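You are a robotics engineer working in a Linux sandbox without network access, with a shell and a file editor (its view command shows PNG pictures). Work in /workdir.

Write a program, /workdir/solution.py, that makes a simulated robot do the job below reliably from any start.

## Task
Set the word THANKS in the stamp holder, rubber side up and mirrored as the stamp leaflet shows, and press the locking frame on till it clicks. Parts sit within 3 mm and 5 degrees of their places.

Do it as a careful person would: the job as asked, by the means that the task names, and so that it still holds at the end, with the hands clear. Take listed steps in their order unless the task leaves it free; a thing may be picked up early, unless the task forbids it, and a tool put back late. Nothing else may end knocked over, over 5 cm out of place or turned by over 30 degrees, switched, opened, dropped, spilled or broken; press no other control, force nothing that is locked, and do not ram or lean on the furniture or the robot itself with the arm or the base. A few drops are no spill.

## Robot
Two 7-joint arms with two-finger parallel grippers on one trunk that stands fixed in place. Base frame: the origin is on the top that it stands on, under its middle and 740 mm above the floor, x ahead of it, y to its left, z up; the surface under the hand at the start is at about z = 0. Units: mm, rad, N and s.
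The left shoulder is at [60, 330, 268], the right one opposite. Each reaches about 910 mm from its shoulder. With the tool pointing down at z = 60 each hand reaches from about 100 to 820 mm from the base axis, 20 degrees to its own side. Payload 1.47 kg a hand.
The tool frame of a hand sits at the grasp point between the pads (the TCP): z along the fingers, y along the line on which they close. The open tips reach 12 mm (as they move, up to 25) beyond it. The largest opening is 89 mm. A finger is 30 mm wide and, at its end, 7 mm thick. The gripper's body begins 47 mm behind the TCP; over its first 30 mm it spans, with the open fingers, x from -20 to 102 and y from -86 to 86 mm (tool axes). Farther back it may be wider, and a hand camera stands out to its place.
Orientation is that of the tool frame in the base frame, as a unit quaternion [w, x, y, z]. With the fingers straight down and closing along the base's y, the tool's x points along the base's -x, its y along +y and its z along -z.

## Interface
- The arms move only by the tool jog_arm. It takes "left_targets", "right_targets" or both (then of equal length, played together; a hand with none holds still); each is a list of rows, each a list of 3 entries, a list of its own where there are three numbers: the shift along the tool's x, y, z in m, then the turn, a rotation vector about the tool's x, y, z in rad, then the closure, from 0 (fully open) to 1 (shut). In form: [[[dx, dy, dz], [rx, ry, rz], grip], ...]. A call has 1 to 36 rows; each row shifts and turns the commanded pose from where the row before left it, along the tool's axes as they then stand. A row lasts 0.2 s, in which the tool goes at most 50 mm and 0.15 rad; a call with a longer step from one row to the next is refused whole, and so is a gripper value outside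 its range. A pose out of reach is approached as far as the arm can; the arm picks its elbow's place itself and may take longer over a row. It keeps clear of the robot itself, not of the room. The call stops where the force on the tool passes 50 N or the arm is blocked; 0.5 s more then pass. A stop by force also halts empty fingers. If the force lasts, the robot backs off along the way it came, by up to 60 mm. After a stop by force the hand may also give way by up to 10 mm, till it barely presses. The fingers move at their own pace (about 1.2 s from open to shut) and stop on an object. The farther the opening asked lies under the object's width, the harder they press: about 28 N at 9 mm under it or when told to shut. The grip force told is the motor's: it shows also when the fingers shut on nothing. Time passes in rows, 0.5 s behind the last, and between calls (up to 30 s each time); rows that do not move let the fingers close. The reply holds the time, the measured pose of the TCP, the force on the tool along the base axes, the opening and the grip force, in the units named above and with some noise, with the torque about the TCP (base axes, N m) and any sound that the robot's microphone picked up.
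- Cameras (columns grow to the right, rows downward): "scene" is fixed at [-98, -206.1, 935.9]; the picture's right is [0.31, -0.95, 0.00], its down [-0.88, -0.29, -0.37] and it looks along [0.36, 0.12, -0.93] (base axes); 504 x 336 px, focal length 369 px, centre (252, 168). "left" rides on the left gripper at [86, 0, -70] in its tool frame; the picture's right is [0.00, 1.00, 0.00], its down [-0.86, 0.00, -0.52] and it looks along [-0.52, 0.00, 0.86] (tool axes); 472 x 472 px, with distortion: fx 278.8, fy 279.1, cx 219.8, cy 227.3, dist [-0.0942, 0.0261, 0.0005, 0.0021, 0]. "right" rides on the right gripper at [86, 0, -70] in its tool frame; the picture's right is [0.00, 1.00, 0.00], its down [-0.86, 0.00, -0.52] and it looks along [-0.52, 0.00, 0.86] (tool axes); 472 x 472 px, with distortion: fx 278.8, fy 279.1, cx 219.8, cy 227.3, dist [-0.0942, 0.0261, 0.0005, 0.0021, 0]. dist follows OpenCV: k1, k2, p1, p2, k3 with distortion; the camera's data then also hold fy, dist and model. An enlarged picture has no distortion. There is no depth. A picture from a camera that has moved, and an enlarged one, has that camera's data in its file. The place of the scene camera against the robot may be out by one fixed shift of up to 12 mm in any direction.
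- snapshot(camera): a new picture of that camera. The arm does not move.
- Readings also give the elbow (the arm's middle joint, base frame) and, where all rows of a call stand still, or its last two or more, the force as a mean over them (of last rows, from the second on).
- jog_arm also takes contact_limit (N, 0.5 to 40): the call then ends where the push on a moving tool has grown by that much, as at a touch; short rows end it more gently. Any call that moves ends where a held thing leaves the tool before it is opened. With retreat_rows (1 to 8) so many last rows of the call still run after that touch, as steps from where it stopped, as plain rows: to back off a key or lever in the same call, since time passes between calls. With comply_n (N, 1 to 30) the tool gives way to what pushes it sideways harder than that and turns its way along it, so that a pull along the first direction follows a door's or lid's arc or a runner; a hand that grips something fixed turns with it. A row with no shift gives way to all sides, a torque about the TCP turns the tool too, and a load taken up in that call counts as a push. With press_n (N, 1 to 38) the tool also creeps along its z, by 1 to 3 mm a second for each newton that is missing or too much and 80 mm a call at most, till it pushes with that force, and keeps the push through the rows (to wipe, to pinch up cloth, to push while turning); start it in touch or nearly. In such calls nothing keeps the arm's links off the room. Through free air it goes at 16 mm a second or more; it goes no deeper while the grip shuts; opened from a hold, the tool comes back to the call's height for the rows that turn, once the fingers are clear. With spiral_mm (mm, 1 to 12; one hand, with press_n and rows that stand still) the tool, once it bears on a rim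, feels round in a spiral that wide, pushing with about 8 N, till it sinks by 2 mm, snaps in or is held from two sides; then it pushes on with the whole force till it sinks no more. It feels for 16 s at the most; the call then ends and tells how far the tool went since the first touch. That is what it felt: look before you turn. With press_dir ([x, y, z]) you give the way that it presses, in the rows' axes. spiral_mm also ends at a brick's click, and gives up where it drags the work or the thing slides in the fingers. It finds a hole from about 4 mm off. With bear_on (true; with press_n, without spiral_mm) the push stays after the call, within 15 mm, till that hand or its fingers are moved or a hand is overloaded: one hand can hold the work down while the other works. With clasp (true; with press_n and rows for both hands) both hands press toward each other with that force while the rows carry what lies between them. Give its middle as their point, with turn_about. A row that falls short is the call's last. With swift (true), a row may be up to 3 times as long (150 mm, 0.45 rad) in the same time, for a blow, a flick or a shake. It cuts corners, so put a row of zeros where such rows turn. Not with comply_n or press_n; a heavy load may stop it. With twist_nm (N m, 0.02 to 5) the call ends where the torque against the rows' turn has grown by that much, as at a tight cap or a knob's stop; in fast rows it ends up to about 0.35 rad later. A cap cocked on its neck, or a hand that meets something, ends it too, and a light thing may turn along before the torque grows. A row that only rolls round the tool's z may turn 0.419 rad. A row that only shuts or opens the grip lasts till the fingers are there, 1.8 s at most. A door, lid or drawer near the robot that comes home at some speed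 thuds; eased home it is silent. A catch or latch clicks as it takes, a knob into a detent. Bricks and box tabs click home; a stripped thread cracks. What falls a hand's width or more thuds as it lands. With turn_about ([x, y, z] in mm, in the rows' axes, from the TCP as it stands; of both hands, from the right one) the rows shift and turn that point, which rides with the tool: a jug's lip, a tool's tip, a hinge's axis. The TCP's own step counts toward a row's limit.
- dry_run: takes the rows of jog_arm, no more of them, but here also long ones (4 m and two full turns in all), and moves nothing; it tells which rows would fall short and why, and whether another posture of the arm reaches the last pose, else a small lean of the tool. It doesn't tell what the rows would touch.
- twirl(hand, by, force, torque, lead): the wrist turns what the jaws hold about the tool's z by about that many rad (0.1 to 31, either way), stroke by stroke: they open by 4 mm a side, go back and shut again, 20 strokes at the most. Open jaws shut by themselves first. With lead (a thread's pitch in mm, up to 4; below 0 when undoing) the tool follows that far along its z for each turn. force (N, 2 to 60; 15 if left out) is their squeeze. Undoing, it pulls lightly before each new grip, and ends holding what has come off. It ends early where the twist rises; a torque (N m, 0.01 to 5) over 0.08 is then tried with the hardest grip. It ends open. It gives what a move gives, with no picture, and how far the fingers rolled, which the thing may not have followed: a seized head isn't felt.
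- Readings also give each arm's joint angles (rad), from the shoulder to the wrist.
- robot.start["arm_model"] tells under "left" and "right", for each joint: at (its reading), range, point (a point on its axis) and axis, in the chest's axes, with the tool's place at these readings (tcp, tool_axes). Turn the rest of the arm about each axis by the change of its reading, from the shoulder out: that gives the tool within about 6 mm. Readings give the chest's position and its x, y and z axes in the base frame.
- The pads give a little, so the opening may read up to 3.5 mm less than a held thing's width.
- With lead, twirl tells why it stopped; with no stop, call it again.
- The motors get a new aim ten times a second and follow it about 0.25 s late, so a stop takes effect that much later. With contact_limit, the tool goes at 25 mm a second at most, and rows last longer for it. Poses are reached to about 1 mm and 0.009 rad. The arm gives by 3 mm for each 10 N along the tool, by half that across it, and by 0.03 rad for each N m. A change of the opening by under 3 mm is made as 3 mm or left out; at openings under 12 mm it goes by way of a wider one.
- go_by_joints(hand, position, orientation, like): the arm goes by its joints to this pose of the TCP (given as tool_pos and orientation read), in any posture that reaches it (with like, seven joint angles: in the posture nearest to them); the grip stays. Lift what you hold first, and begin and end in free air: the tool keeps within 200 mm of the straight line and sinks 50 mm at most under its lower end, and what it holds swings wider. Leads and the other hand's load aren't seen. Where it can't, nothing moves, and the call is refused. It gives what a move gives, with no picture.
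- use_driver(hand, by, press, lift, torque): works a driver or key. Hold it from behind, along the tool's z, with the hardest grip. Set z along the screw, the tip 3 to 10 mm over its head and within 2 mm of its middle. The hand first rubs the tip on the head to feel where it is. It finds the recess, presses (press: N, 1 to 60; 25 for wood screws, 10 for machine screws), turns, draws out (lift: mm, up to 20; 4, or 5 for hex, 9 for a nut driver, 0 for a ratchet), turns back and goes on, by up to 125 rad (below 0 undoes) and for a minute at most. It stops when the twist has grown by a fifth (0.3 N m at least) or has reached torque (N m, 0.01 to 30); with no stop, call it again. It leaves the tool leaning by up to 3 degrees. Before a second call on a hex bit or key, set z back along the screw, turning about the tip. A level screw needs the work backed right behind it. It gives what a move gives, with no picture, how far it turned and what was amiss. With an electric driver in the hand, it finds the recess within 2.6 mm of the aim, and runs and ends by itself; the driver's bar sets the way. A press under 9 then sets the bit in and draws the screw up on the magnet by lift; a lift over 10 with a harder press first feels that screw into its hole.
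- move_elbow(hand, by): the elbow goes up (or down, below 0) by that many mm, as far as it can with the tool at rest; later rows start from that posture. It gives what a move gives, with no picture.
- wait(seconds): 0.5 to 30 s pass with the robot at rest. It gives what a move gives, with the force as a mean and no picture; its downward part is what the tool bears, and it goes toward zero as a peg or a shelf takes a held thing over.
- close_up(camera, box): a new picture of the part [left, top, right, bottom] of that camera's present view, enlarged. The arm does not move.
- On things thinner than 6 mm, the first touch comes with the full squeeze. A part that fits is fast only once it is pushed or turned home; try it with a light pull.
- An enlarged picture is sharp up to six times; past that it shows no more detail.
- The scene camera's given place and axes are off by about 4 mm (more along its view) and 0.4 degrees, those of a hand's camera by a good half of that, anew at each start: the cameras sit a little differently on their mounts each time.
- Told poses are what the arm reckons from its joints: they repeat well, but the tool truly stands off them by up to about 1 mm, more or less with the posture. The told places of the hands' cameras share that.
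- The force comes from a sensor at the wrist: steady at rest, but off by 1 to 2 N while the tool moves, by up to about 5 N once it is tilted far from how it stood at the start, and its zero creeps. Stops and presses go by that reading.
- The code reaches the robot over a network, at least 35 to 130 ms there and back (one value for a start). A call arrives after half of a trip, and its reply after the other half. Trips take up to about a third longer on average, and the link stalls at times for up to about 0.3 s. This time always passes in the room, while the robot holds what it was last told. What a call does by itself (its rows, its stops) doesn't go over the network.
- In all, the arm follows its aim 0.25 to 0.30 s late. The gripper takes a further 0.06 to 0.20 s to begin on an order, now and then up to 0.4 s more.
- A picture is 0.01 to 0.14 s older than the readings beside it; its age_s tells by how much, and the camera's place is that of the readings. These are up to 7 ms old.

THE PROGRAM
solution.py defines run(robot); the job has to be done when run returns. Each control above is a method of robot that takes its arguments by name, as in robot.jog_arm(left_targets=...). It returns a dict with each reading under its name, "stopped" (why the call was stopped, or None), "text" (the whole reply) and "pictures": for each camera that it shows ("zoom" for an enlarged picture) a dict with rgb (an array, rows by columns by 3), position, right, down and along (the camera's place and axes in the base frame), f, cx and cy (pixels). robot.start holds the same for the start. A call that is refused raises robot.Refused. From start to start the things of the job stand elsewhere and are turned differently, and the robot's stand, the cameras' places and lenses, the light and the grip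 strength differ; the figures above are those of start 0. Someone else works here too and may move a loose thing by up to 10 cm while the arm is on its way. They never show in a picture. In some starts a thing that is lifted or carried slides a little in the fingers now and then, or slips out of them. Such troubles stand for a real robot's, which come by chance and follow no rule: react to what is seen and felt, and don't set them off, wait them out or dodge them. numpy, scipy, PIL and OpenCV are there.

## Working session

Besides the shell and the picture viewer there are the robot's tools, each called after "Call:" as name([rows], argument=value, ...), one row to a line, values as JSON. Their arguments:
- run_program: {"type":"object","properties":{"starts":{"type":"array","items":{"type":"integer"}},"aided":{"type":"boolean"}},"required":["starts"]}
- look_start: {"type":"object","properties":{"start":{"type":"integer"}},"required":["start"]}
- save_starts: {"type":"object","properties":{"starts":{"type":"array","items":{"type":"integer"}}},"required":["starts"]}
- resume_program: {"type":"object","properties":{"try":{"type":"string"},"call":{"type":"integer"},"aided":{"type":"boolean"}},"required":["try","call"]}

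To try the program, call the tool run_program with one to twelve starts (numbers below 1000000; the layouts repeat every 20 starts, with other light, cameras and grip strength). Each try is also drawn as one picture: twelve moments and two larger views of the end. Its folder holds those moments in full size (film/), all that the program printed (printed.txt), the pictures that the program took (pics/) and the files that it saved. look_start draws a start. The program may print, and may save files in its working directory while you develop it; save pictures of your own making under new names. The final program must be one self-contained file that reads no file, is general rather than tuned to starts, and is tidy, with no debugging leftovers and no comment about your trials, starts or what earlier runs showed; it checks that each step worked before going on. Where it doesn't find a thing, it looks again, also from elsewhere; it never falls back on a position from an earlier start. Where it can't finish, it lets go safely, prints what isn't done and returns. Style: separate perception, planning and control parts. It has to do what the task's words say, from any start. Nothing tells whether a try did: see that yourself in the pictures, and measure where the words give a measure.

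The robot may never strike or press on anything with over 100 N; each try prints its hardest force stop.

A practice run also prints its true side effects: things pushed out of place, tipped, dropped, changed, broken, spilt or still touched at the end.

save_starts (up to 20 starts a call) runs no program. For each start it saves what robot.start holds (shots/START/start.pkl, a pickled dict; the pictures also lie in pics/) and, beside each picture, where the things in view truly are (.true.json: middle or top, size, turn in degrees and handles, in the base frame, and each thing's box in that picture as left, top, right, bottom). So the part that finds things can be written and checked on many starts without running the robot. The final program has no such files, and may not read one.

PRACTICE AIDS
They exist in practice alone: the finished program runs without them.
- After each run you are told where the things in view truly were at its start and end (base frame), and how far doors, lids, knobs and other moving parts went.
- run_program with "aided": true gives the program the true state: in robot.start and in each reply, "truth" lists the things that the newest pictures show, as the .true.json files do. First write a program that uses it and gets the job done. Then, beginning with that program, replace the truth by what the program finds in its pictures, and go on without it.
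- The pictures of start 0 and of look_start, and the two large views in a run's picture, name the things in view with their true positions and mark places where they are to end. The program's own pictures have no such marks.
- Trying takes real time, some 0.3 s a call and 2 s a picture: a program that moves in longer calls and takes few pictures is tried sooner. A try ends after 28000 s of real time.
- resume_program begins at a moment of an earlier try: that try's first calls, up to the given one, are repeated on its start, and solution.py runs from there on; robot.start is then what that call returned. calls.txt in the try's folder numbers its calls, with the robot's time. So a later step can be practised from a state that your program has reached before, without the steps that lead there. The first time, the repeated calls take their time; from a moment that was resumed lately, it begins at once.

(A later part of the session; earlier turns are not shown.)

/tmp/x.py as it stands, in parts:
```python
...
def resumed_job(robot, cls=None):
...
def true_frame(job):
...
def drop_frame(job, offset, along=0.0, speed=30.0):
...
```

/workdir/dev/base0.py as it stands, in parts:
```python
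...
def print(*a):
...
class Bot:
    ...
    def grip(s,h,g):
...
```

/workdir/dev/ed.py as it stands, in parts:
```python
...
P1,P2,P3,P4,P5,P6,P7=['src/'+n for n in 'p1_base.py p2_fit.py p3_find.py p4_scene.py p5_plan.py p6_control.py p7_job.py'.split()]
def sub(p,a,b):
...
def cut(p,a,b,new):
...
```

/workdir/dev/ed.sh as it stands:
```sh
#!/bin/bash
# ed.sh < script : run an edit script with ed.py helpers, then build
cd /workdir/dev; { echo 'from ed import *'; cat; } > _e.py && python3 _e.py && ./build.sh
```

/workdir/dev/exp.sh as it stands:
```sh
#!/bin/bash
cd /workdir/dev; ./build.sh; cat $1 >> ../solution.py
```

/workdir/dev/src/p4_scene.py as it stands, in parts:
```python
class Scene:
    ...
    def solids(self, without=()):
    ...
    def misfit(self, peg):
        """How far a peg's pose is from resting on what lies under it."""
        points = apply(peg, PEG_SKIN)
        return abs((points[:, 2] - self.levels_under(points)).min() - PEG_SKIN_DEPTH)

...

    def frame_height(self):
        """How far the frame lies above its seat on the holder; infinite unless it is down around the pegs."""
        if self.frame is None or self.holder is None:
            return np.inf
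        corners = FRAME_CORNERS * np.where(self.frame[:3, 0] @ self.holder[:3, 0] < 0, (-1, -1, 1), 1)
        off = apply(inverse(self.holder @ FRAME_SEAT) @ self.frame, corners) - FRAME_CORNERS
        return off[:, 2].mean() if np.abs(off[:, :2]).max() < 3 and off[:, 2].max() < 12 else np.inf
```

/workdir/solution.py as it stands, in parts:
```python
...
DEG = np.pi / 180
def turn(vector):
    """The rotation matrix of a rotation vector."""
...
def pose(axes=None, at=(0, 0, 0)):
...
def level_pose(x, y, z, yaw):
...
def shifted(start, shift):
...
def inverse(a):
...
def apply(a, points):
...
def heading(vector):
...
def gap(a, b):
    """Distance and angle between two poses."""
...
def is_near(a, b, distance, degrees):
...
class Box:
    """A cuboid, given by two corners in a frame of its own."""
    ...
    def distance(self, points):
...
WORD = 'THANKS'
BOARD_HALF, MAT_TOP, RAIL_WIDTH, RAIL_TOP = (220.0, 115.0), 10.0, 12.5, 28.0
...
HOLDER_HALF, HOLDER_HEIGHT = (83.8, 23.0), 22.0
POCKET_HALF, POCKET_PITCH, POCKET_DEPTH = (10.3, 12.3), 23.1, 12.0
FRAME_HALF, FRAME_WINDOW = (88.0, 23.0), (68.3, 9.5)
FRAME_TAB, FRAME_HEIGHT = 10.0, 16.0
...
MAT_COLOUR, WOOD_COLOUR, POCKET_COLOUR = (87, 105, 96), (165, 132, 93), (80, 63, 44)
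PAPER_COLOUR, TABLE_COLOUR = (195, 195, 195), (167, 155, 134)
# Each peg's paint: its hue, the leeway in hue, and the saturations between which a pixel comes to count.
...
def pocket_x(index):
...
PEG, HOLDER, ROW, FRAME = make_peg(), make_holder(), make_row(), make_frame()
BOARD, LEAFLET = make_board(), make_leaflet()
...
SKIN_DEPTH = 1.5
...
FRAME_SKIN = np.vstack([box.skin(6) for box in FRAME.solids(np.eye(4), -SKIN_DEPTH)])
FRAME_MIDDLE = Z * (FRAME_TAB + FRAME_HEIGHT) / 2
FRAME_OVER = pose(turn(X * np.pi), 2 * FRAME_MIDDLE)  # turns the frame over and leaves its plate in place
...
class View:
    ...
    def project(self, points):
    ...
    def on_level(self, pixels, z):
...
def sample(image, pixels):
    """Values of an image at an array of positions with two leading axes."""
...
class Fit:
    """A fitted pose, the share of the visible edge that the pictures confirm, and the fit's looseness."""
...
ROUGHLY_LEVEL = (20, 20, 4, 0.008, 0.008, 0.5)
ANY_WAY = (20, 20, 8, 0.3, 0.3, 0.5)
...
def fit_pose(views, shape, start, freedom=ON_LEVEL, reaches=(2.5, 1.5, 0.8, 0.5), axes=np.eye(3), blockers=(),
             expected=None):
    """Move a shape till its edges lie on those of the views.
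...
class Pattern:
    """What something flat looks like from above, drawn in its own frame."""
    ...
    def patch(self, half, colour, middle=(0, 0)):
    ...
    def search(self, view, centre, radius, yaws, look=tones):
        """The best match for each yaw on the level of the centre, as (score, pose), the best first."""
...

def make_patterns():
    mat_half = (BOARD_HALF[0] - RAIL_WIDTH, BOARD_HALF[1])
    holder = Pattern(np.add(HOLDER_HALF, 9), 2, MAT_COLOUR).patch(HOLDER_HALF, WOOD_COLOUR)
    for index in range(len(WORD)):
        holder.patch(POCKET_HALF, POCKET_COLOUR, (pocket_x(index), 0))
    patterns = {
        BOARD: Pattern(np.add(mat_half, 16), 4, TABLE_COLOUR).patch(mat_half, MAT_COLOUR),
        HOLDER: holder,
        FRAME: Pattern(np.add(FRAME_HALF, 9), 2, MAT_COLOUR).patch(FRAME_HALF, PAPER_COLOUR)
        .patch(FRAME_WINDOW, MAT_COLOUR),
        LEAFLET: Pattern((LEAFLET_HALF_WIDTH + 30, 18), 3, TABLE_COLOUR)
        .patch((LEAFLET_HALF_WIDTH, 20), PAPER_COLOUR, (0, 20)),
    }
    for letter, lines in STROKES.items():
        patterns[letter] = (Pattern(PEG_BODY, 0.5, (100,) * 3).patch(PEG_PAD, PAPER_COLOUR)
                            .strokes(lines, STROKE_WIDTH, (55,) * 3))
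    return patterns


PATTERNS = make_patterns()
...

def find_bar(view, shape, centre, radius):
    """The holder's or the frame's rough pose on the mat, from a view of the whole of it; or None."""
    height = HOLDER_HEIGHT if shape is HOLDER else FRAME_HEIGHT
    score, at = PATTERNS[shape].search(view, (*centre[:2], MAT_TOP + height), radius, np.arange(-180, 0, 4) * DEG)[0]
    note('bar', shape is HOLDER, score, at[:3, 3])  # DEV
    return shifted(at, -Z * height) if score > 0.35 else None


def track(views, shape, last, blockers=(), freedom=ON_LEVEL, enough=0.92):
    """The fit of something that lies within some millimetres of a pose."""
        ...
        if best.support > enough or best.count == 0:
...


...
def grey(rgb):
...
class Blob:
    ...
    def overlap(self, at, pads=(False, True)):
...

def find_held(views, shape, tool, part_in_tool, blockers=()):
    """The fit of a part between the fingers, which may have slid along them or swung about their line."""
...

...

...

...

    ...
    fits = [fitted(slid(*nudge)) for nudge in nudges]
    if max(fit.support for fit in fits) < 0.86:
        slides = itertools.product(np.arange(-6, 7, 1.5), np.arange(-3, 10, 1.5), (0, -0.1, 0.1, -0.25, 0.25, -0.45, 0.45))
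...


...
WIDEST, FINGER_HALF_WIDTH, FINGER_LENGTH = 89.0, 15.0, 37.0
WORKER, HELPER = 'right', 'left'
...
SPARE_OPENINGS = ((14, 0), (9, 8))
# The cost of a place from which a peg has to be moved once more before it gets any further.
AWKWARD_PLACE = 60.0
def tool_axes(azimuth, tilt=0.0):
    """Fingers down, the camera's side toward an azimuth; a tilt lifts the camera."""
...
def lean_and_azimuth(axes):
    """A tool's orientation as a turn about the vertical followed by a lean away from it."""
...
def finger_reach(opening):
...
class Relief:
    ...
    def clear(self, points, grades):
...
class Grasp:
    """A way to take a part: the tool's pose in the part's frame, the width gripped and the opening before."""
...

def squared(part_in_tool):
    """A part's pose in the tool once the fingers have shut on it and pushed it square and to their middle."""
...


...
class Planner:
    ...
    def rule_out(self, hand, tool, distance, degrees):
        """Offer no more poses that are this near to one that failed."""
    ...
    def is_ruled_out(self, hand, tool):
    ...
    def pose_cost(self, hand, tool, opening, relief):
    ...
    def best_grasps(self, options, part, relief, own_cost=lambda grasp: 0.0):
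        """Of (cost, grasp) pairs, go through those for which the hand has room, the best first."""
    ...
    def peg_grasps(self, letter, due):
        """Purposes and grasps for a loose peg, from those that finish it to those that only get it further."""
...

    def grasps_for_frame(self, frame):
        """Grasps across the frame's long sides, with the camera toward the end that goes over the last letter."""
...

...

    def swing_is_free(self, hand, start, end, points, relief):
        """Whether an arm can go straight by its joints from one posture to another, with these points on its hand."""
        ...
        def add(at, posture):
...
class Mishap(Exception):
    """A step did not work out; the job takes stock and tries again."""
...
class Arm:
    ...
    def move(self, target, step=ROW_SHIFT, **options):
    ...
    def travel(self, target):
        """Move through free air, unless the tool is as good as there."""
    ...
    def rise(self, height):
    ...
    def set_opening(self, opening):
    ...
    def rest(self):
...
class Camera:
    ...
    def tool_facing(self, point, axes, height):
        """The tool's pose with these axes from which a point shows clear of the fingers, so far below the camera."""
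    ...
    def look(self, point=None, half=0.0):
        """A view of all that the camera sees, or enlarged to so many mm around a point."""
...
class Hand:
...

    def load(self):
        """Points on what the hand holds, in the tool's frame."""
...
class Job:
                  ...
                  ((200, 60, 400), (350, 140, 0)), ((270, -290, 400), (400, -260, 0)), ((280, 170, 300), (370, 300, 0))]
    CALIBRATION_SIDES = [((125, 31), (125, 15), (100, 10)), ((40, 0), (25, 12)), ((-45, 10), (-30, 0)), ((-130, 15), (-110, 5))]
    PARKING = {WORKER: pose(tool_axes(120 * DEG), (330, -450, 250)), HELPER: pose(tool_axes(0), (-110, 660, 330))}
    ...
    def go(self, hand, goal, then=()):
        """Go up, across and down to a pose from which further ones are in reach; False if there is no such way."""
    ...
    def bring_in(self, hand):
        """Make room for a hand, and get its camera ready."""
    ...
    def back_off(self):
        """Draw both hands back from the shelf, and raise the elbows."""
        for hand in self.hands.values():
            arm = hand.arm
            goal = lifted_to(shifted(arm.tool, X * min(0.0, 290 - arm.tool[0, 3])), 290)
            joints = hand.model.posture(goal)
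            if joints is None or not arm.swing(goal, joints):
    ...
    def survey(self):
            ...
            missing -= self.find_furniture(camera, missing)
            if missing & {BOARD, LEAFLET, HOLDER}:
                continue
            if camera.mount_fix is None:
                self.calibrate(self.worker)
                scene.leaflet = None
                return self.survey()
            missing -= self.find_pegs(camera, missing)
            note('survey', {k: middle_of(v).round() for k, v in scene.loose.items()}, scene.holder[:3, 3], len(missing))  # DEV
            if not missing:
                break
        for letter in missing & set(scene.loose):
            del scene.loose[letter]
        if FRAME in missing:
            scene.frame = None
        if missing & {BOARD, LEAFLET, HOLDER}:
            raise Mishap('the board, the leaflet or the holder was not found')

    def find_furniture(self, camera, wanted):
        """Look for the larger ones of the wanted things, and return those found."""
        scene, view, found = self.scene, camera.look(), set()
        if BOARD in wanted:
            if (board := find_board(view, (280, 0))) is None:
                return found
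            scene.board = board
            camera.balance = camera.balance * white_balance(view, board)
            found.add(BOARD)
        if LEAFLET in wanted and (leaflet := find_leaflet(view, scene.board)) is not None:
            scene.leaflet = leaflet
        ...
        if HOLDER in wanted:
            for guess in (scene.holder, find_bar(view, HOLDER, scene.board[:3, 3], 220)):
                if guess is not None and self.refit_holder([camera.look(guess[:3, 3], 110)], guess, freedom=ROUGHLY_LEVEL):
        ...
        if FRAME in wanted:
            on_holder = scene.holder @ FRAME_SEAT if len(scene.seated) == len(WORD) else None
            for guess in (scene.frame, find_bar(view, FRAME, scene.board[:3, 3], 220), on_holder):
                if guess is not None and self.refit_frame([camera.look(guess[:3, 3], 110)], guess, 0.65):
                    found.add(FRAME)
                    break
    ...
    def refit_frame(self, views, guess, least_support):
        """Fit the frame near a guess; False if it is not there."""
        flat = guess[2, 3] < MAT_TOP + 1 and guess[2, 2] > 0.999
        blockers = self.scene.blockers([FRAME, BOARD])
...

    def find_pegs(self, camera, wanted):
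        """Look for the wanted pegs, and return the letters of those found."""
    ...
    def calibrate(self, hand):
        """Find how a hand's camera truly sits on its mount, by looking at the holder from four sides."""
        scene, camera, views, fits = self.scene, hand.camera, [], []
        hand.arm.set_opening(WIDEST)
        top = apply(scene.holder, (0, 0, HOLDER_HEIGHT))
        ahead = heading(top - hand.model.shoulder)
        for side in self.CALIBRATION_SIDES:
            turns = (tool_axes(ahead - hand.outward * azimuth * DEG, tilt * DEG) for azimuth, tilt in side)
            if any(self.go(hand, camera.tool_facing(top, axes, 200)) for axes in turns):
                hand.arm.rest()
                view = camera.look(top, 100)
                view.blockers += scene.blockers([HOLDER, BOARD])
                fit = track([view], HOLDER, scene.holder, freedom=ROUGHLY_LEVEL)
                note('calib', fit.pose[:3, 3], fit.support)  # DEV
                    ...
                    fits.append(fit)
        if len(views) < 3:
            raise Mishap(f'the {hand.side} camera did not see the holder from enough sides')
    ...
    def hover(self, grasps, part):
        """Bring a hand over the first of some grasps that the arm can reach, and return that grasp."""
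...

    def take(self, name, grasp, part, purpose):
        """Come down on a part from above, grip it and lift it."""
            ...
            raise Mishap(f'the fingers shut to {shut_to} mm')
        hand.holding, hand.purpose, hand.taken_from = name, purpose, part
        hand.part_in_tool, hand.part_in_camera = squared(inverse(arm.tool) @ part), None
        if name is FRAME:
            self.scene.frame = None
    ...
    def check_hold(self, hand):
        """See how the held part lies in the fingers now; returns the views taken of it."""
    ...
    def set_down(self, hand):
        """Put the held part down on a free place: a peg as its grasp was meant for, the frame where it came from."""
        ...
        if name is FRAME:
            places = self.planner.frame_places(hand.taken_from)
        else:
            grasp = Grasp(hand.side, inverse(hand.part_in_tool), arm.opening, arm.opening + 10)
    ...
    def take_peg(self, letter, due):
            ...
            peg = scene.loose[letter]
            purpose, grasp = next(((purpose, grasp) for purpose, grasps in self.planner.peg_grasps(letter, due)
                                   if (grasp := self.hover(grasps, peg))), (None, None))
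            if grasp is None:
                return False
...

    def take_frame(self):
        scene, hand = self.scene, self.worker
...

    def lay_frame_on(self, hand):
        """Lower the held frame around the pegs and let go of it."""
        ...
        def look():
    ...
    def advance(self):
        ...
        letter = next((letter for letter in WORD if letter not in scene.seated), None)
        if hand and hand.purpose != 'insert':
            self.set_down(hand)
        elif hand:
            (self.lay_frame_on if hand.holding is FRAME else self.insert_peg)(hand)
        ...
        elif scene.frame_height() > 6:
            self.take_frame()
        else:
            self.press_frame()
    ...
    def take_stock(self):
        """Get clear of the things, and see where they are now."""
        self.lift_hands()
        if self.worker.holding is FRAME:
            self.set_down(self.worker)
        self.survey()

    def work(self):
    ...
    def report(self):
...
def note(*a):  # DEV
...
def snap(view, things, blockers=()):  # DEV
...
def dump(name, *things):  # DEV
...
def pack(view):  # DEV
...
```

```bash
cd /workdir/dev; cp src_bak_ctx5a/p4_scene.py src/p4_scene.py; ./ed.sh <<'E'
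sub(P4,'PEG_SKIN_DEPTH','SKIN_DEPTH')
sub(P4,'''    def frame_height(self):''','''    def frame_gap(self, frame, without=()):
        """The least gap from the frame in a pose to the table and what stands on it; below 0 where they overlap."""
        points = apply(frame, FRAME_SKIN)
        return min(points[:, 2].min(), *(box.distance(points).min() for box in self.solids([FRAME, *without]))) - SKIN_DEPTH

    def frame_height(self):''')
# ---- finding
sub(P3,'''def make_patterns():
    mat_half = (BOARD_HALF[0] - RAIL_WIDTH, BOARD_HALF[1])
    holder = Pattern(np.add(HOLDER_HALF, 9), 2, MAT_COLOUR).patch(HOLDER_HALF, WOOD_COLOUR)
    for index in range(len(WORD)):
        holder.patch(POCKET_HALF, POCKET_COLOUR, (pocket_x(index), 0))
    patterns = {
        BOARD: Pattern(np.add(mat_half, 16), 4, TABLE_COLOUR).patch(mat_half, MAT_COLOUR),
        HOLDER: holder,
''','''def holder_pattern(seated):
    pattern = Pattern(np.add(HOLDER_HALF, 9), 2, MAT_COLOUR).patch(HOLDER_HALF, WOOD_COLOUR)
    for index, letter in enumerate(WORD):
        pattern.patch(POCKET_HALF, HEAD_COLOUR if letter in seated else POCKET_COLOUR, (pocket_x(index), 0))
    return pattern


def make_patterns():
    mat_half = (BOARD_HALF[0] - RAIL_WIDTH, BOARD_HALF[1])
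    patterns = {
        BOARD: Pattern(np.add(mat_half, 16), 4, TABLE_COLOUR).patch(mat_half, MAT_COLOUR),
''')
sub(P1,'''PAPER_COLOUR, TABLE_COLOUR = (195, 195, 195), (167, 155, 134)''','''PAPER_COLOUR, TABLE_COLOUR, HEAD_COLOUR = (195, 195, 195), (167, 155, 134), (135, 128, 125)''')
cut(P3,'def find_bar(','def track(','''def find_bar(view, pattern, height, board):
    """The holder's or the frame's rough pose on the mat, from a view of the whole board; or None."""
    score, at = pattern.search(view, (*board[:2, 3], MAT_TOP + height), 220, np.arange(-180, 0, 4) * DEG)[0]
    note('bar', height, score, at[:3, 3])  # DEV
    return shifted(at, -Z * height) if score > 0.35 else None


''')
sub(P3,'''def find_held(''','''def lies_flat(frame):
    return abs(frame[2, 2]) > np.cos(2.5 * DEG) and apply(frame, FRAME_MIDDLE)[2] < MAT_TOP + FRAME_HEIGHT


def face_up(frame):
    """A pose with the frame's plate in the same place, and with its z upward."""
    return frame if frame[2, 2] > 0 else frame @ FRAME_OVER


def frame_guesses(view, centre):
    """Poses of a tilted or level frame around the best match for it in a view."""
    _, seen = PATTERNS[FRAME].search(view, (*centre[:2], MAT_TOP + 18), 200, np.arange(-180, 0, 3) * DEG, look=grey)[0]
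    spots = view.project(apply(seen, [(0, aside, 0) for aside in range(-18, 19, 6)]))
    middles = [middle for height in range(4, 53, 8) for middle in view.on_level(spots, height)]
    tilts = [turn(Y * pitch * DEG) @ turn(X * roll * DEG) for pitch in (-10, -5, 0, 5, 10) for roll in range(-90, 90, 10)]
    return [pose(seen[:3, :3] @ tilt, middle) @ pose(at=-FRAME_MIDDLE) for middle in middles for tilt in tilts]


def find_fallen_frame(views, centre, scene):
    """The fit of the frame, which may lie either way up or lean on something, from views from several sides; or None."""
    def lightness(view, guesses, offsets):
        points = np.array([(x, y, FRAME_MIDDLE[2], 1) for x in range(-60, 61, 12) for y in offsets])
        return sample(grey(view.smooth), view.project((guesses @ points.T).transpose(0, 2, 1)[..., :3])).mean(1)

    def rating(fit):
        return fit.support - 0.03 * min(abs(scene.frame_gap(fit.pose)), 10)

    guesses = np.array([guess for view in views for guess in frame_guesses(view, centre)])
    contrast = sum(lightness(view, guesses, (-20, -13, 13, 20)) - lightness(view, guesses, (-30, 0, 30)) for view in views)
    blockers = scene.blockers([FRAME, BOARD])
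    fits = [fit_pose(views, FRAME, guess, ANY_WAY, (6, 4, 2.5, 1.5, 1), blockers=blockers)
            for guess in guesses[np.argsort(-contrast)[:12]]]
    best = max(fits + [Fit(fit.pose @ FRAME_OVER, fit.support, fit.count) for fit in fits], key=rating)
    note('fallen', [(round(f.support, 2), f.count) for f in fits[:6]], apply(best.pose, FRAME_MIDDLE), best.pose[:3, 2], round(rating(best), 2), scene.frame_gap(best.pose))  # DEV
    return best if rating(best) > 0.55 and best.count > 300 else None


def find_held(''')
sub(P3,'''def find_held(views, shape, tool, part_in_tool, blockers=()):''','''def find_held(views, shape, tool, part_in_tool, blockers):''')
sub(P3,'''    if max(fit.support for fit in fits) < 0.86:''','''    if max(fit.support for fit in fits) < (0.68 if shape is FRAME else 0.86):''')
# ---- planning
cut(P5,'    def grasps_for_frame(','    def swing_is_free(','''    def frame_grasps(self, frame):
        """Purposes and grasps for the frame, from those that finish it to those that only get it further."""
        if lies_flat(frame) and frame[2, 2] < 0:
            yield 'flip', self.grasps_for_frame(HELPER, frame)
            yield 'flip', self.grasps_for_frame(WORKER, frame)
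        else:
            yield 'insert' if lies_flat(frame) else 'lay', self.grasps_for_frame(WORKER, frame)
        yield 'drag', self.hooks_for_frame(frame)

    def grasps_for_frame(self, hand, frame):
        """Grasps across the frame's long sides, at best with the camera toward the end that goes over the last letter."""
        top, width = inverse(frame) @ face_up(frame), 2 * FRAME_HALF[1]
        spin = 0 if frame[:3, 0] @ self.scene.holder[:3, 0] < 0 else np.pi
        options = [(0.4 * abs(along) + tight + 20 * turned + 6 * short,
                    Grasp(hand, top @ pose(tool_axes(spin + turned), (along, 0, FRAME_TAB + short + finger_reach(width))),
                          width, width + spare))
                   for along in range(-48, 49, 12) for spare, tight in SPARE_OPENINGS
                   for turned in (0, np.pi) for short in (0.3, 2.2)]
        if abs(frame[2, 1]) < np.sin(20 * DEG):
            yield from self.best_grasps(options, frame, self.relief([FRAME]))

    def hooks_for_frame(self, frame):
        """Places for shut fingertips in the frame's window, from where they can drag it away from what it touches."""
        top, relief = face_up(frame), self.relief([FRAME])
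        roll = np.arctan2(top[2, 1], top[2, 2])
        axes = top[:3, :3] @ turn(X * (np.clip(roll, -STEEPEST_HOOK, STEEPEST_HOOK) - roll))
        for along, spin in itertools.product((0, 12, -12), (0, np.pi)):
            tool = pose(axes @ tool_axes(spin), apply(top, (along, 0, FRAME_HEIGHT - 4)) + axes[:, 2] * finger_reach(0))
            if not self.is_ruled_out(WORKER, tool) and np.isfinite(self.pose_cost(WORKER, shifted(tool, 4 * Z), 0, relief)):
                yield Grasp(WORKER, inverse(frame) @ tool, 0, 0)

    def dragged(self, frame):
        """Where the frame is to lie after a drag: flat, and a short way toward the side with more room."""
        middle, yaw = apply(frame, FRAME_MIDDLE), heading(frame[:3, 0])
        ends = [shifted(flat_frame(middle, yaw, frame[2, 2] < 0), turn(Z * yaw) @ (0, side * 30, 0)) for side in (-1, 1)]
        rails = BOARD.solids(self.scene.board)[1:]

        def room(end):
            points = apply(end, FRAME_SKIN)
            return min(box.distance(points).min() for box in self.scene.solids([FRAME, BOARD]) + rails)

        return max(ends, key=room)

    def frame_places(self, former, over):
        """Places on the mat where the frame can lie free, face up or turned over, the nearest to its former pose first."""
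        scene = self.scene
        relief, skin = self.relief([FRAME]), Box((-92, -45, MAT_TOP + 8), (92, 45, MAT_TOP + 8.1)).skin(6)
        yaw = heading(scene.holder[:3, 0]) + np.pi * (former[:3, 0] @ scene.holder[:3, 0] < 0)
        spots = [apply(scene.board, (x, y, 0)) for x in range(-105, 106, 15) for y in range(-90, 91, 10)]
        for spot in sorted(spots, key=lambda spot: np.linalg.norm(spot - former[:3, 3])):
            if relief.clear(apply(level_pose(*spot[:2], 0, yaw), skin), 0):
                yield flat_frame(spot, yaw, over)
                yield flat_frame(spot, yaw + np.pi, over)

    def meeting(self, giver, frame_in_tool):
        """The poses of two hands that face each other in the air, the second one about to take the frame from the first."""
        across = -np.sign(self.models[giver].shoulder[1]) * Y
        giving = pose(np.stack([Z, np.cross(across, Z), across], 1), MEETING_PLACE - 25 * across)
        middle = apply(frame_in_tool, FRAME_MIDDLE)
        aside = 48 * (1 if middle[0] > 0 else -1)
        return giving, giving @ pose(turn(X * np.pi), (aside, middle[1], middle[2] + finger_reach(2 * FRAME_HALF[1]) - 6))

''')
sub(P5,'''# The cost of a place from which''','''MEETING_PLACE = np.array([345.0, 0.0, 330.0])
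STEEPEST_HOOK = 35 * DEG
# The cost of a place from which''')
sub(P5,'''def squared(''','''def flat_frame(point, yaw, over):
    """The frame lying on the mat under a point, face up or turned over."""
    at = level_pose(*point[:2], MAT_TOP, yaw)
    return shifted(at, -Z * FRAME_TAB) @ FRAME_OVER if over else at


def squared(''')
# ---- job
sub(P7,'''        if FRAME in missing:
            scene.frame = None
        if missing & {BOARD, LEAFLET, HOLDER}:
            raise Mishap('the board, the leaflet or the holder was not found')
''','''        if missing & {BOARD, LEAFLET, HOLDER}:
            raise Mishap('the board, the leaflet or the holder was not found')
        if FRAME in missing:
            self.seek_frame()

    def circle(self, hand, point, height):
        """Take a hand's camera to four sides of a point, one after the other."""
        hand.arm.set_opening(WIDEST)
        ahead = heading(point - hand.model.shoulder)
        for side in self.SIDES:
            turns = (tool_axes(ahead - hand.outward * azimuth * DEG, tilt * DEG) for azimuth, tilt in side)
            if any(self.go(hand, hand.camera.tool_facing(point, axes, height)) for axes in turns):
                hand.arm.rest()
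                yield hand.camera

    def seek_frame(self):
        """Look from all sides for a frame that does not lie face up on the mat."""
        scene = self.scene
        scene.frame = None
        for along in (0, 180, -180) if self.worker.holding is None else ():
            centre = apply(scene.board, (along, 20, MAT_TOP))
            views = [camera.look() for camera in self.circle(self.worker, centre, 260)]
            dump('fallen', [pack(view) for view in views], centre, vars(scene), self.link.readings.get('truth'))  # DEV
            if len(views) > 1 and (fit := find_fallen_frame(views, centre, scene)):
                scene.frame = fit.pose
                return
''')
sub(P7,'CALIBRATION_SIDES = [','SIDES = [')
cut(P7,'''        scene, camera, views, fits = self.scene, hand.camera, [], []''','''        if len(views) < 3:''','''        scene, camera, views, fits = self.scene, hand.camera, [], []
        top = apply(scene.holder, (0, 0, HOLDER_HEIGHT))
        for _ in self.circle(hand, top, 200):
            view = camera.look(top, 100)
            view.blockers += scene.blockers([HOLDER, BOARD])
            fit = track([view], HOLDER, scene.holder, freedom=ROUGHLY_LEVEL)
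            note('calib', fit.pose[:3, 3], fit.support)  # DEV
            if fit.support > 0.7:
                views.append(view)
                fits.append(fit)
''')
sub(P7,'''find_bar(view, HOLDER, scene.board[:3, 3], 220)''','''find_bar(view, holder_pattern(scene.seated), HOLDER_HEIGHT, scene.board)''')
cut(P7,'''            on_holder = scene.holder''','''                    found.add(FRAME)''','''            for guess in (scene.frame, find_bar(view, PATTERNS[FRAME], FRAME_HEIGHT, scene.board)):
                if guess is not None and self.refit_frame([camera.look(guess[:3, 3], 110)], guess, 0.8):
''')
cut(P7,'''        flat = guess[2, 3] <''','''    def find_pegs(''','''        scene, blockers = self.scene, self.scene.blockers([FRAME, BOARD])
        fit = track(views, FRAME, guess, blockers, ROUGHLY_LEVEL if lies_flat(guess) else ANY_WAY, least_support + 0.1)
        snap(views[0], [(FRAME, fit.pose)], blockers); note('frame', apply(fit.pose, FRAME_MIDDLE), fit.pose[:3, 2], round(fit.support, 2), fit.count, round(scene.frame_gap(fit.pose), 1))  # DEV
        if fit.support > least_support and fit.count > 200 and abs(scene.frame_gap(fit.pose)) < 3.5:
            scene.frame = fit.pose
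        return scene.frame is fit.pose

''')
sub(P7,'''            places = self.planner.frame_places(hand.taken_from)
''','''            places = self.planner.frame_places(hand.taken_from, over=hand.part_in_tool[2, 2] > 0)
''')
cut(P7,'''    def take_frame(self):''','''    def lay_frame_on(''','''    def fetch_frame(self):
        """Pick the frame up after a close look; where the fingers have no room for that, drag it clear."""
        scene = self.scene
        if scene.frame is None:
            raise Mishap('the frame was not found')
        if scene.frame[2, 2] < 0:
            self.bring_in(self.hands[HELPER])
        for _ in range(3):
            frame = scene.frame
            purpose, grasp = self.hover_for(self.planner.frame_grasps(frame), frame)
            if grasp is None:
                self.planner.ruled_out.clear()
                raise Mishap('no grasp was found for the frame')
            note('hover frame', purpose, grasp.hand, grasp.tool[:3, 3], grasp.opening)  # DEV
            if not self.refit_frame([self.hands[grasp.hand].camera.look(frame[:3, 3], 110)], frame, 0.7):
                raise Mishap('the frame is no longer where it was')
            if is_near(scene.frame, frame, 5, 5):
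                return self.drag_frame(grasp) if purpose == 'drag' else self.take(FRAME, grasp, scene.frame, purpose)
        raise Mishap('the frame could not be pinned down')

    def drag_frame(self, hook):
        """Put the shut fingertips into the frame's window and draw it aside."""
        arm, frame = self.hands[hook.hand].arm, self.scene.frame
        tool, goal = frame @ hook.tool, self.planner.dragged(frame)
        tips = apply(face_up(goal), ((inverse(frame) @ tool)[0, 3], 0, FRAME_HEIGHT - 4))
        end = pose(tool_axes(lean_and_azimuth(tool[:3, :3])[1]), tips + Z * finger_reach(0))
        arm.travel(tool @ pose(at=-Z * 28))
        arm.move(tool, 4, contact_limit=4)
        note('HOOK', gap(arm.tool, tool), goal[:3, 3])  # DEV
        if gap(arm.tool, tool)[0] < 3:
            arm.move(end, 4, contact_limit=8)
        else:
            self.planner.rule_out(hook.hand, tool, 8, 9)
        arm.move(arm.tool @ pose(at=-Z * 30))
        self.word_checked = False
        self.take_stock()

    def hand_over(self, giver):
        """Turn the frame face up by passing it to the other hand."""
        taker = next(hand for hand in self.hands.values() if hand is not giver)
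        back, width = pose(at=-Z * 70), 2 * FRAME_HALF[1]
        giver.purpose = 'lay'
        taker.arm.set_opening(width + 24)
        giving, taking = self.planner.meeting(giver.side, giver.part_in_tool)
        if not (self.go(giver, giving @ back, then=[giving]) and self.go(taker, taking @ back, then=[taking])):
            raise Mishap('the hands found no way to meet')
        giver.arm.travel(giving)
        self.check_hold(giver)
        taking = giver.arm.tool @ inverse(giving) @ self.planner.meeting(giver.side, giver.part_in_tool)[1]
        if not taker.arm.move(taking, 5, contact_limit=5):
            taker.arm.set_opening(0)
        passed = abs(taker.arm.opening - width) < 4
        leaver = giver if passed else taker
        note('PASSED', passed, taker.arm.opening)  # DEV
        if passed:
            taker.grip(FRAME, giver.part, 'lay')
            taker.taken_from, giver.holding = giver.taken_from, None
        leaver.arm.set_opening(width + 24)
        leaver.arm.travel(leaver.arm.tool @ back @ back)
        taker.arm.travel(taker.arm.tool @ pose(at=-Z * 40))

''')
sub(P7,'''        hand.holding, hand.purpose, hand.taken_from = name, purpose, part
        hand.part_in_tool, hand.part_in_camera = squared(inverse(arm.tool) @ part), None
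''','''        hand.grip(name, part, purpose)
''')
sub(P7,'''    def load(self):''','''    def grip(self, name, part, purpose):
        """Take note that the fingers have shut on a part in a pose."""
        self.holding, self.purpose, self.taken_from = name, purpose, part
        self.part_in_tool, self.part_in_camera = squared(inverse(self.arm.tool) @ part), None

    def load(self):''')
sub(P7,'''            purpose, grasp = next(((purpose, grasp) for purpose, grasps in self.planner.peg_grasps(letter, due)
                                   if (grasp := self.hover(grasps, peg))), (None, None))
''','''            purpose, grasp = self.hover_for(self.planner.peg_grasps(letter, due), peg)
''')
sub(P7,'''    def take(self, name''','''    def hover_for(self, choices, part):
        """Of (purpose, grasps) pairs, the first purpose for which a hand gets over the part, with that grasp."""
        return next(((purpose, grasp) for purpose, grasps in choices if (grasp := self.hover(grasps, part))), (None, None))

    def take(self, name''')
sub(P7,'''        if hand and hand.purpose != 'insert':
            self.set_down(hand)
''','''        if hand and hand.purpose == 'flip':
            self.hand_over(hand)
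        elif hand and hand.purpose != 'insert':
            self.set_down(hand)
''')
sub(P7,'''            self.take_frame()
''','''            self.fetch_frame()
''')
sub(P7,'''        if self.worker.holding is FRAME:
            self.set_down(self.worker)
''','''        for hand in self.hands.values():
            if hand.holding is FRAME:
                self.set_down(hand)
''')
E
cat > x_drop.py <<'E'
class DropJob(Job):
    drops = 4
    def lay_frame_on(self, hand):
        import random, time
        if self.drops == 0: return Job.lay_frame_on(self, hand)
        self.drops -= 1
        rng = random.Random(time.time())
        offset, along, speed = rng.uniform(0, 38), rng.uniform(-20, 20), rng.uniform(3, 25)
        drop_frame(self, offset, along, speed)
        hand.arm.rise(80); hand.arm.rest(); hand.camera.look()
        t = true_frame(self)
        print('DROP', round(offset), round(along), round(speed), t and (t['centre'], t['yaw'], t['tilt'])); note('DROP', t)
        raise Mishap('dropped')
def run(robot):
    job = resumed_job(robot, DropJob)
    job.STEPS_PER_PART = 60
    scene = job.scene
    scene.holder = level_pose(309, 0, MAT_TOP, -np.pi/2); scene.board = level_pose(327, 0, 0, -np.pi/2)
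    job.back_off = lambda: None
    job.work(); job.report()
E
cat x_common.py x_drop.py > /tmp/x.py; ./exp.sh /tmp/x.py; python -c "import ast;ast.parse(open('/workdir/solution.py').read())"
```

```text
(no output)
```

Call:
resume_program(try="028_start24", call=307, aided=true)

```text
start 24: the program ran to its end; ended at 1442 s after 962 calls; force stops 0; side effects: none; picture: runs/030_start24/film.png
truly, at the start (base frame, mm): pink letter peg middle [257.0, 75.0, 28.0], turned 113.0 degrees; yellow letter peg middle [359.0, -265.0, 18.0], turned -168.0 degrees; green letter peg middle [220.0, -169.0, 28.0], turned -167.0 degrees; blue letter peg middle [318.0, 176.0, 28.0], turned -64.0 degrees; orange letter peg middle [302.0, 118.0, 28.0], turned 9.0 degrees; purple letter peg middle [322.0, -127.0, 28.0], turned 78.0 degrees; locking frame middle [410.0, -66.0, 18.0], turned 85.0 degrees; stamp leaflet middle [586.0, -75.0, 133.0], turned -81.0 degrees; stamp holder middle [309.0, 0.0, 21.0], turned -90.0 degrees; stamp project board middle [327.0, 0.0, 14.0], turned -90.0 degrees
truly, at the end (base frame, mm): pink letter peg middle [310.0, -57.0, 38.0], turned -90.0 degrees; yellow letter peg middle [310.0, -33.0, 38.0], turned -90.0 degrees; green letter peg middle [309.0, -11.0, 38.0], turned -90.0 degrees; blue letter peg middle [309.0, 13.0, 38.0], turned 90.0 degrees; orange letter peg middle [309.0, 36.0, 38.0], turned -90.0 degrees; purple letter peg middle [309.0, 59.0, 38.0], turned 90.0 degrees; locking frame middle [310.0, 1.0, 30.0], turned 90.0 degrees; stamp holder middle [310.0, 1.0, 21.0], turned -90.0 degrees; stamp project board middle [327.0, 0.0, 14.0], turned -90.0 degrees; stamp leaflet middle [586.0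, -75.0, 133.0], turned -81.0 degrees
DROP 20 19 14 ([352.0, -12.0, 24.0], 81.0, 34)
dropped
DROP 18 16 14 ([366.0, -13.0, 18.0], 93.0, 180)
dropped
the hands found no way to meet
DROP 36 6 9 ([347.0, -6.0, 23.0], 90.0, 25)
dropped
DROP 6 -3 21 ([386.0, 8.0, 18.0], 89.0, 180)
dropped
The word is set and the frame has clicked on.
```

```bash
cd /workdir; grep -nE "^(DROP|fallen|hover|HOOK|PASSED|MISHAP|frame|no route|  declined|  dry|  out of|set down|held|bar|PLUNGE|mount)" runs/030_start24/log.txt | sed 's/np.float64//g' | cut -c1-200 | sed -n 1,95p
```

```text
10:mount [ 0.17  0.71 -0.45] [-0.05 -0.03 -0.01] [307.63   0.03  10.05]
13:bar 22.00 0.61 [306.96  -0.3   32.  ]
16:bar 16.00 0.71 [408.6  -64.77  26.  ]
18:frame [408.69 -66.01  22.9 ] [-0.  0.  1.] 0.98 533 -0.30
33:hover frame insert right [-0.   0.  33.5] 60.00
35:frame [408.47 -66.33  22.64] [-0. -0.  1.] 1.00 509 -0.50
42:held [ 0.11 -0.89 -0.37] [-0.13 -0.08  0.23] 0.65 580
47:DROP {'name': 'locking frame', 'centre': [352.0, -12.0, 24.0], 'size': [176.0, 46.0, 16.0], 'yaw': 81.0, 'tilt': 34, 'foot_top_z': [4.0, 44.0]}
48:MISHAP dropped
51:bar 22.00 0.55 [306.96   0.96  32.  ]
54:bar 16.00 0.30 [382.65 -17.97  26.  ]
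57:bar 16.00 0.32 [ 256.18 -208.2    26.  ]
60:bar 16.00 0.26 [450.67  29.35  26.  ]
67:fallen [(0.82, 2145), (0.82, 2145), (0.82, 2145), (0.82, 2145), (0.82, 2145), (0.82, 2145)] [353.55 -12.41  27.99] [-0.56  0.09 -0.82] 0.80 -0.50
79:mount [1.22 0.43 0.47] [-0.21  0.02 -0.06] [308.51  -0.4   10.01]
84:hover frame drag right [  0.   0. -11.] 0
86:frame [353.2  -11.74  28.06] [-0.55  0.09 -0.83] 0.87 406 -0.40
89:HOOK [0.53 0.01] [382.83 -16.43  26.  ]
96:bar 22.00 0.57 [306.96  -0.3   32.  ]
99:bar 16.00 0.71 [365.88 -12.02  26.  ]
101:frame [360.25 -12.07  20.37] [-0.57  0.07 -0.82] 0.52 505 -5.80
103:frame [364.57 -12.61  23.02] [-0.  0.  1.] 0.92 514 -0.10
118:hover frame drag right [ 0. -0. 37.] 0
120:frame [364.29 -12.02  23.05] [-0.  0.  1.] 1.00 330 -0.00
123:HOOK [0.82 0.01] [394.03 -15.98  10.  ]
130:bar 22.00 0.62 [306.96  -0.3   32.  ]
133:bar 16.00 0.85 [389.75 -14.53  26.  ]
135:frame [360.28 -11.8   22.44] [-0.  0.  1.] 0.20 481 -2.80
137:frame [390.16 -15.82  22.77] [-0.  0.  1.] 1.00 525 -0.30
152:hover frame insert right [ 0.  -0.  33.5] 60.00
154:frame [390.15 -15.84  22.43] [-0. -0.  1.] 1.00 509 -0.80
161:held [ 0.37 -0.73 -0.24] [-0.27  0.01  0.07] 0.73 554
166:DROP {'name': 'locking frame', 'centre': [366.0, -13.0, 18.0], 'size': [176.0, 46.0, 16.0], 'yaw': 93.0, 'tilt': 180, 'foot_top_z': [10.0, 26.0]}
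167:MISHAP dropped
170:bar 22.00 0.57 [306.96  -0.3   32.  ]
173:bar 16.00 0.60 [361.48 -14.41  26.  ]
175:frame [363.95 -13.96  14.71] [0. 0. 1.] 0.70 535 -5.00
178:bar 16.00 0.57 [361.42 -12.41  26.  ]
180:frame [364.53 -12.5   13.92] [0. 0. 1.] 0.74 526 -5.60
183:bar 16.00 0.27 [450.46  27.36  26.  ]
190:fallen [(0.94, 2049), (0.94, 2049), (0.94, 2049), (0.89, 2049), (0.94, 2049), (0.94, 2049)] [364.82 -13.46  12.97] [-0.02  0.01 -1.  ] 0.91 -0.99
195:hover frame drag right [  0.   0. -11.] 0
197:frame [364.79 -12.91  13.34] [-0.02  0.   -1.  ] 1.00 325 -0.50
200:HOOK [0.53 0.  ] [394.75 -11.3   26.  ]
207:bar 22.00 0.63 [306.96  -0.3   32.  ]
210:bar 16.00 0.88 [387.4 -11.5  26. ]
212:frame [360.62 -10.88  13.55] [-0.02  0.   -1.  ] 0.25 450 -0.20
214:frame [390.2  -12.5   14.79] [0. 0. 1.] 0.73 533 -5.00
217:bar 16.00 0.83 [385.33  -9.57  26.  ]
219:frame [360.89 -13.2   13.87] [-0.02  0.   -1.  ] 0.21 455 0.10
221:frame [390.61 -11.4   13.91] [-0. -0.  1.] 0.77 508 -5.60
224:bar 16.00 0.43 [380.7   -7.62  26.  ]
226:frame [360.78 -13.36  13.36] [-0.02  0.   -1.  ] 0.43 28 -3.00
228:frame [376.51 -13.75  23.01] [ 0. -0.  1.] 0.80 11 0.00
235:fallen [(0.93, 2134), (0.93, 2134), (0.93, 2134), (0.93, 2134), (0.93, 2134), (0.93, 2134)] [390.86 -11.8   12.61] [ 0.04  0.   -1.  ] 0.89 -1.36
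251:hover frame flip left [ 0.   0.  -9.4] 60.00
253:frame [391.25 -12.21  12.98] [ 0.04  0.   -1.  ] 0.92 496 -1.00
260:held [-0.69  0.61  0.43] [2.28 0.06 0.08] 0.75 531
263:  declined go_by_joints was refused: it found no way there; nothing moved
264:  declined go_by_joints was refused: it found no way there; nothing moved
266:  declined go_by_joints was refused: it found no way there; nothing moved
269:  declined go_by_joints was refused: it found no way there; nothing moved
270:no route left [345.  95. 330.] [ 1.03 -0.13  0.05  2.26  0.    1.01  2.45]
271:MISHAP the hands found no way to meet
274:set down lay [395.   -14.41  26.  ]
277:held [ 0.01  0.01 -0.02] [-0.01  0.01  0.  ] 0.77 531
289:bar 22.00 0.62 [306.96  -0.3   32.  ]
292:bar 16.00 0.86 [391.47 -13.36  26.  ]
294:frame [394.91 -13.74  13.11] [ 0. -0. -1.] 0.78 504 -0.10
296:frame [394.39 -14.    14.22] [0. 0. 1.] 0.75 533 -5.60
299:bar 16.00 0.79 [389.4  -11.43  26.  ]
301:frame [395.13 -12.71  13.73] [ 0. -0. -1.] 0.78 492 0.70
303:frame [394.94 -12.71  14.11] [ 0. -0.  1.] 0.76 507 -5.50
306:bar 16.00 0.39 [388.7  -7.9  26. ]
308:frame [390.97 -15.47  13.11] [ 0.  0. -1.] 0.54 40 0.10
310:frame [390.18  -9.55  23.  ] [0. 0. 1.] 0.76 42 -0.00
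317:fallen [(0.92, 2134), (0.92, 2134), (0.92, 2134), (0.92, 2134), (0.92, 2134), (0.92, 2134)] [395.2  -13.52  12.89] [ 0.04  0.   -1.  ] 0.88 -1.23
323:hover frame flip left [-12.    0.   -9.4] 60.00
325:frame [395.61 -14.43  12.78] [ 0.04  0.   -1.  ] 0.97 516 -1.30
332:held [0.1  0.9  0.53] [2.6  0.05 0.08] 0.73 557
335:  declined go_by_joints was refused: it found no way there; nothing moved
336:  declined go_by_joints was refused: it found no way there; nothing moved
338:  declined go_by_joints was refused: it found no way there; nothing moved
346:held [-0.04  0.05 -0.03] [ 0.08  0.04 -0.04] 0.64 587
349:PASSED True 46.00
356:set down lay [395.   -14.41  10.  ]
359:held [-0.11 -1.35  2.88] [2.47 0.1  0.05] 0.81 658
369:hover frame insert right [ 0.   0.  33.5] 60.00
371:frame [394.63 -13.99  22.62] [ 0. -0.  1.] 1.00 509 -0.50
378:held [-0.01 -0.79  0.15] [-0.    0.03 -0.05] 0.71 564
383:DROP {'name': 'locking frame', 'centre': [347.0, -6.0, 23.0], 'size': [176.0, 46.0, 16.0], 'yaw': 90.0, 'tilt': 25, 'foot_top_z': [6.0, 40.0]}
384:MISHAP dropped
387:bar 22.00 0.48 [304.96  -0.37  32.  ]
390:bar 16.00 0.42 [349.14  -4.83  26.  ]
392:frame [343.27  -6.06  26.36] [-0. -0.  1.] 0.33 369 -9.70
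```

```bash
cd /workdir; sed -n '261,270p;333,358p' runs/030_start24/log.txt | grep -v snap | cut -c1-190; grep -nE "^(DROP|fallen|hover|HOOK|PASSED|MISHAP|no route|  declined|  dry|  out of|set down|PLUNGE)" runs/030_start24/log.txt | sed 's/np.float64//g;s/\[(0.*)\]//' | cut -c1-170 | awk -F: '$1>384'; sed -n '252p;259p;324p' runs/030_start24/log.txt
```

```text
  jog r 1 {} [ 329.8 -449.9  249.6] q [-0.43 -0.63  0.01  2.53  0.01  1.24 -2.52] F [-0.1, -0.3, 0.9] op 69.50 None 
  jog l 1 {} [390.3 -12.4 105.2] q [ 0.77  0.18  0.05  2.21 -0.06  0.73  2.48] F [0.5, -0.4, 0.6] op 46.00 None 
  declined go_by_joints was refused: it found no way there; nothing moved
  declined go_by_joints was refused: it found no way there; nothing moved
  jog l 3 {} [389.5 -11.9 209.7] q [ 0.76  0.02  0.06  2.08 -0.04  1.02  2.46] F [0.1, -0.2, 0.1] op 46.00 None 
  declined go_by_joints was refused: it found no way there; nothing moved
  swing l [249.8 140.4 220.3] q [ 0.76 -0.72  0.02  2.67  0.02  1.19  2.44] [-0.03 -0.    0.03 -0.    0.02  0.   -0.02] None 
  swing l [259.5 -40.9 200.1] q [ 1.03 -0.13  0.05  2.26  0.    1.01  2.45] [-0.05  0.    0.05 -0.01  0.    0.   -0.  ] None 
  declined go_by_joints was refused: it found no way there; nothing moved
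no route left [345.  95. 330.] [ 1.03 -0.13  0.05  2.26  0.    1.01  2.45]
  jog r 1 {} [ 330.4 -450.1  249.7] q [-0.44 -0.62  0.02  2.53  0.01  1.24 -2.52] F [-0.1, -0.4, 0.9] op 69.50 None 
  jog l 1 {} [394.6  -2.6 104.6] q [ 0.76  0.16  0.04  2.23 -0.06  0.72  2.41] F [-0.3, 0.1, 0.4] op 46.00 None 
  declined go_by_joints was refused: it found no way there; nothing moved
  declined go_by_joints was refused: it found no way there; nothing moved
  jog l 3 {} [394.8  -1.6 210.7] q [ 0.75  0.01  0.04  2.09 -0.04  1.02  2.39] F [0.1, -0.5, 0.0] op 46.00 None 
  declined go_by_joints was refused: it found no way there; nothing moved
  swing l [260.4 -40.6 200.1] q [ 1.09 -0.13 -0.02  2.26 -0.01  1.01 -2.31] [ 0.02  0.   -0.02 -0.01 -0.01  0.    0.01] None 
  swing l [250.1 140.  220.4] q [ 0.8  -0.72 -0.02  2.67 -0.01  1.19 -2.31] [ 0.01  0.   -0.01 -0.   -0.01  0.    0.01] None 
  swing l [345.6  95.  330. ] q [-0.04 -0.43 -0.01  2.74  1.53  1.6  -2.31] [ 0.01  0.   -0.01 -0.   -0.   -0.01  0.01] None 
  swing r [344.5 -84.2 281.9] q [-0.01 -0.3   0.01  2.77  1.57  1.57 -2.47] [-0.01 -0.    0.01 -0.   -0.   -0.    0.01] None 
  jog l 2 {} [344.5  25.5 330.1] q [ 0.09 -0.41  0.14  2.72  1.76  1.45 -2.33] F [1.4, -2.4, -2.3] op 46.00 None 
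held [-0.04  0.05 -0.03] [ 0.08  0.04 -0.04] 0.64 587
  jog r 14 {'contact_limit': 5} [346.1 -14.3 282.7] q [ 0.12 -0.26  0.15  2.73  1.8   1.44 -2.49] F [0.0, 0.1, 0.7] op 69.50 None 
  jog r 1 {} [344.9 -14.9 283.2] q [ 0.12 -0.26  0.15  2.73  1.8   1.44 -2.49] F [-0.4, -0.6, 0.5] op 46.00 None 
PASSED True 46.00
  jog l 1 {} [344.4  25.4 330.2] q [ 0.09 -0.41  0.14  2.73  1.76  1.45 -2.33] F [2.0, -2.3, -1.7] op 69.90 None 
  jog l 4 {} [344.4 165.1 330.1] q [-0.14 -0.39 -0.19  2.7   1.31  1.75 -2.33] F [1.8, -2.2, -1.7] op 69.90 None 
  jog r 2 {} [344.9 -55.  283.3] q [ 0.05 -0.29  0.07  2.76  1.67  1.52 -2.48] F [0.6, 0.4, 0.2] op 46.00 None 
  swing l [-110.3  660.2  330.2] q [-1.96 -0.37 -0.08  2.11 -0.02  1.4  -2.02] [ 0.09 -0.   -0.08  0.   -0.02  0.    0.02] None 
  swing r [395.4 -49.6 104.5] q [ 0.6   0.08  0.09  2.33 -0.01  0.73 -0.87] [-0.09  0.    0.09 -0.   -0.01  0.    0.01] None 
  jog r 1 {} [395.3 -49.8  86.2] q [ 0.6   0.12  0.09  2.35 -0.02  0.67 -0.87] F [-0.3, -0.3, 0.9] op 46.00 None 
set down lay [395.   -14.41  10.  ]
407:fallen  [347.79  -6.13  26.97] [ 0.41 -0.    0.91] 0.76 -0.34
410:hover frame drag right [ 0. -0. 37.] 0
415:HOOK [0.96 0.  ] [377.33  -5.27  10.  ]
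441:hover frame drag right [ 0. -0. 37.] 0
446:HOOK [0.79 0.  ] [377.43  -5.39  10.  ]
472:hover frame drag right [ 0. -0. 37.] 0
477:HOOK [1.06 0.  ] [377.21  -5.59  10.  ]
503:hover frame drag right [ 0. -0. 37.] 0
508:HOOK [0.77 0.  ] [377.25  -5.59  10.  ]
534:hover frame drag right [-0. -0. 37.] 0
539:HOOK [0.41 0.  ] [377.25  -5.66  10.  ]
565:hover frame drag right [ 0. -0. 37.] 0
570:HOOK [0.88 0.01] [379.8   -5.05  10.  ]
599:hover frame insert right [-0.  -0.  33.5] 60.00
613:DROP {'name': 'locking frame', 'centre': [386.0, 8.0, 18.0], 'size': [176.0, 46.0, 16.0], 'yaw': 89.0, 'tilt': 180, 'foot_top_z': [10.0, 26.0]}
614:MISHAP dropped
639:fallen  [383.86   7.59  12.97] [ 0.02 -0.   -1.  ] 0.93 -0.56
645:hover frame flip left [-0.   0.  -7.5] 60.00
657:  declined go_by_joints was refused: it found no way there; nothing moved
658:  declined go_by_joints was refused: it found no way there; nothing moved
660:  declined go_by_joints was refused: it found no way there; nothing moved
671:PASSED True 46.00
678:set down lay [384.95   0.55  10.  ]
691:hover frame insert right [ 0.   0.  33.5] 60.00
723:PLUNGE [0 0] [-0.33  0.69  1.8 ]
  snap 32
  snap 34
  snap 44
```

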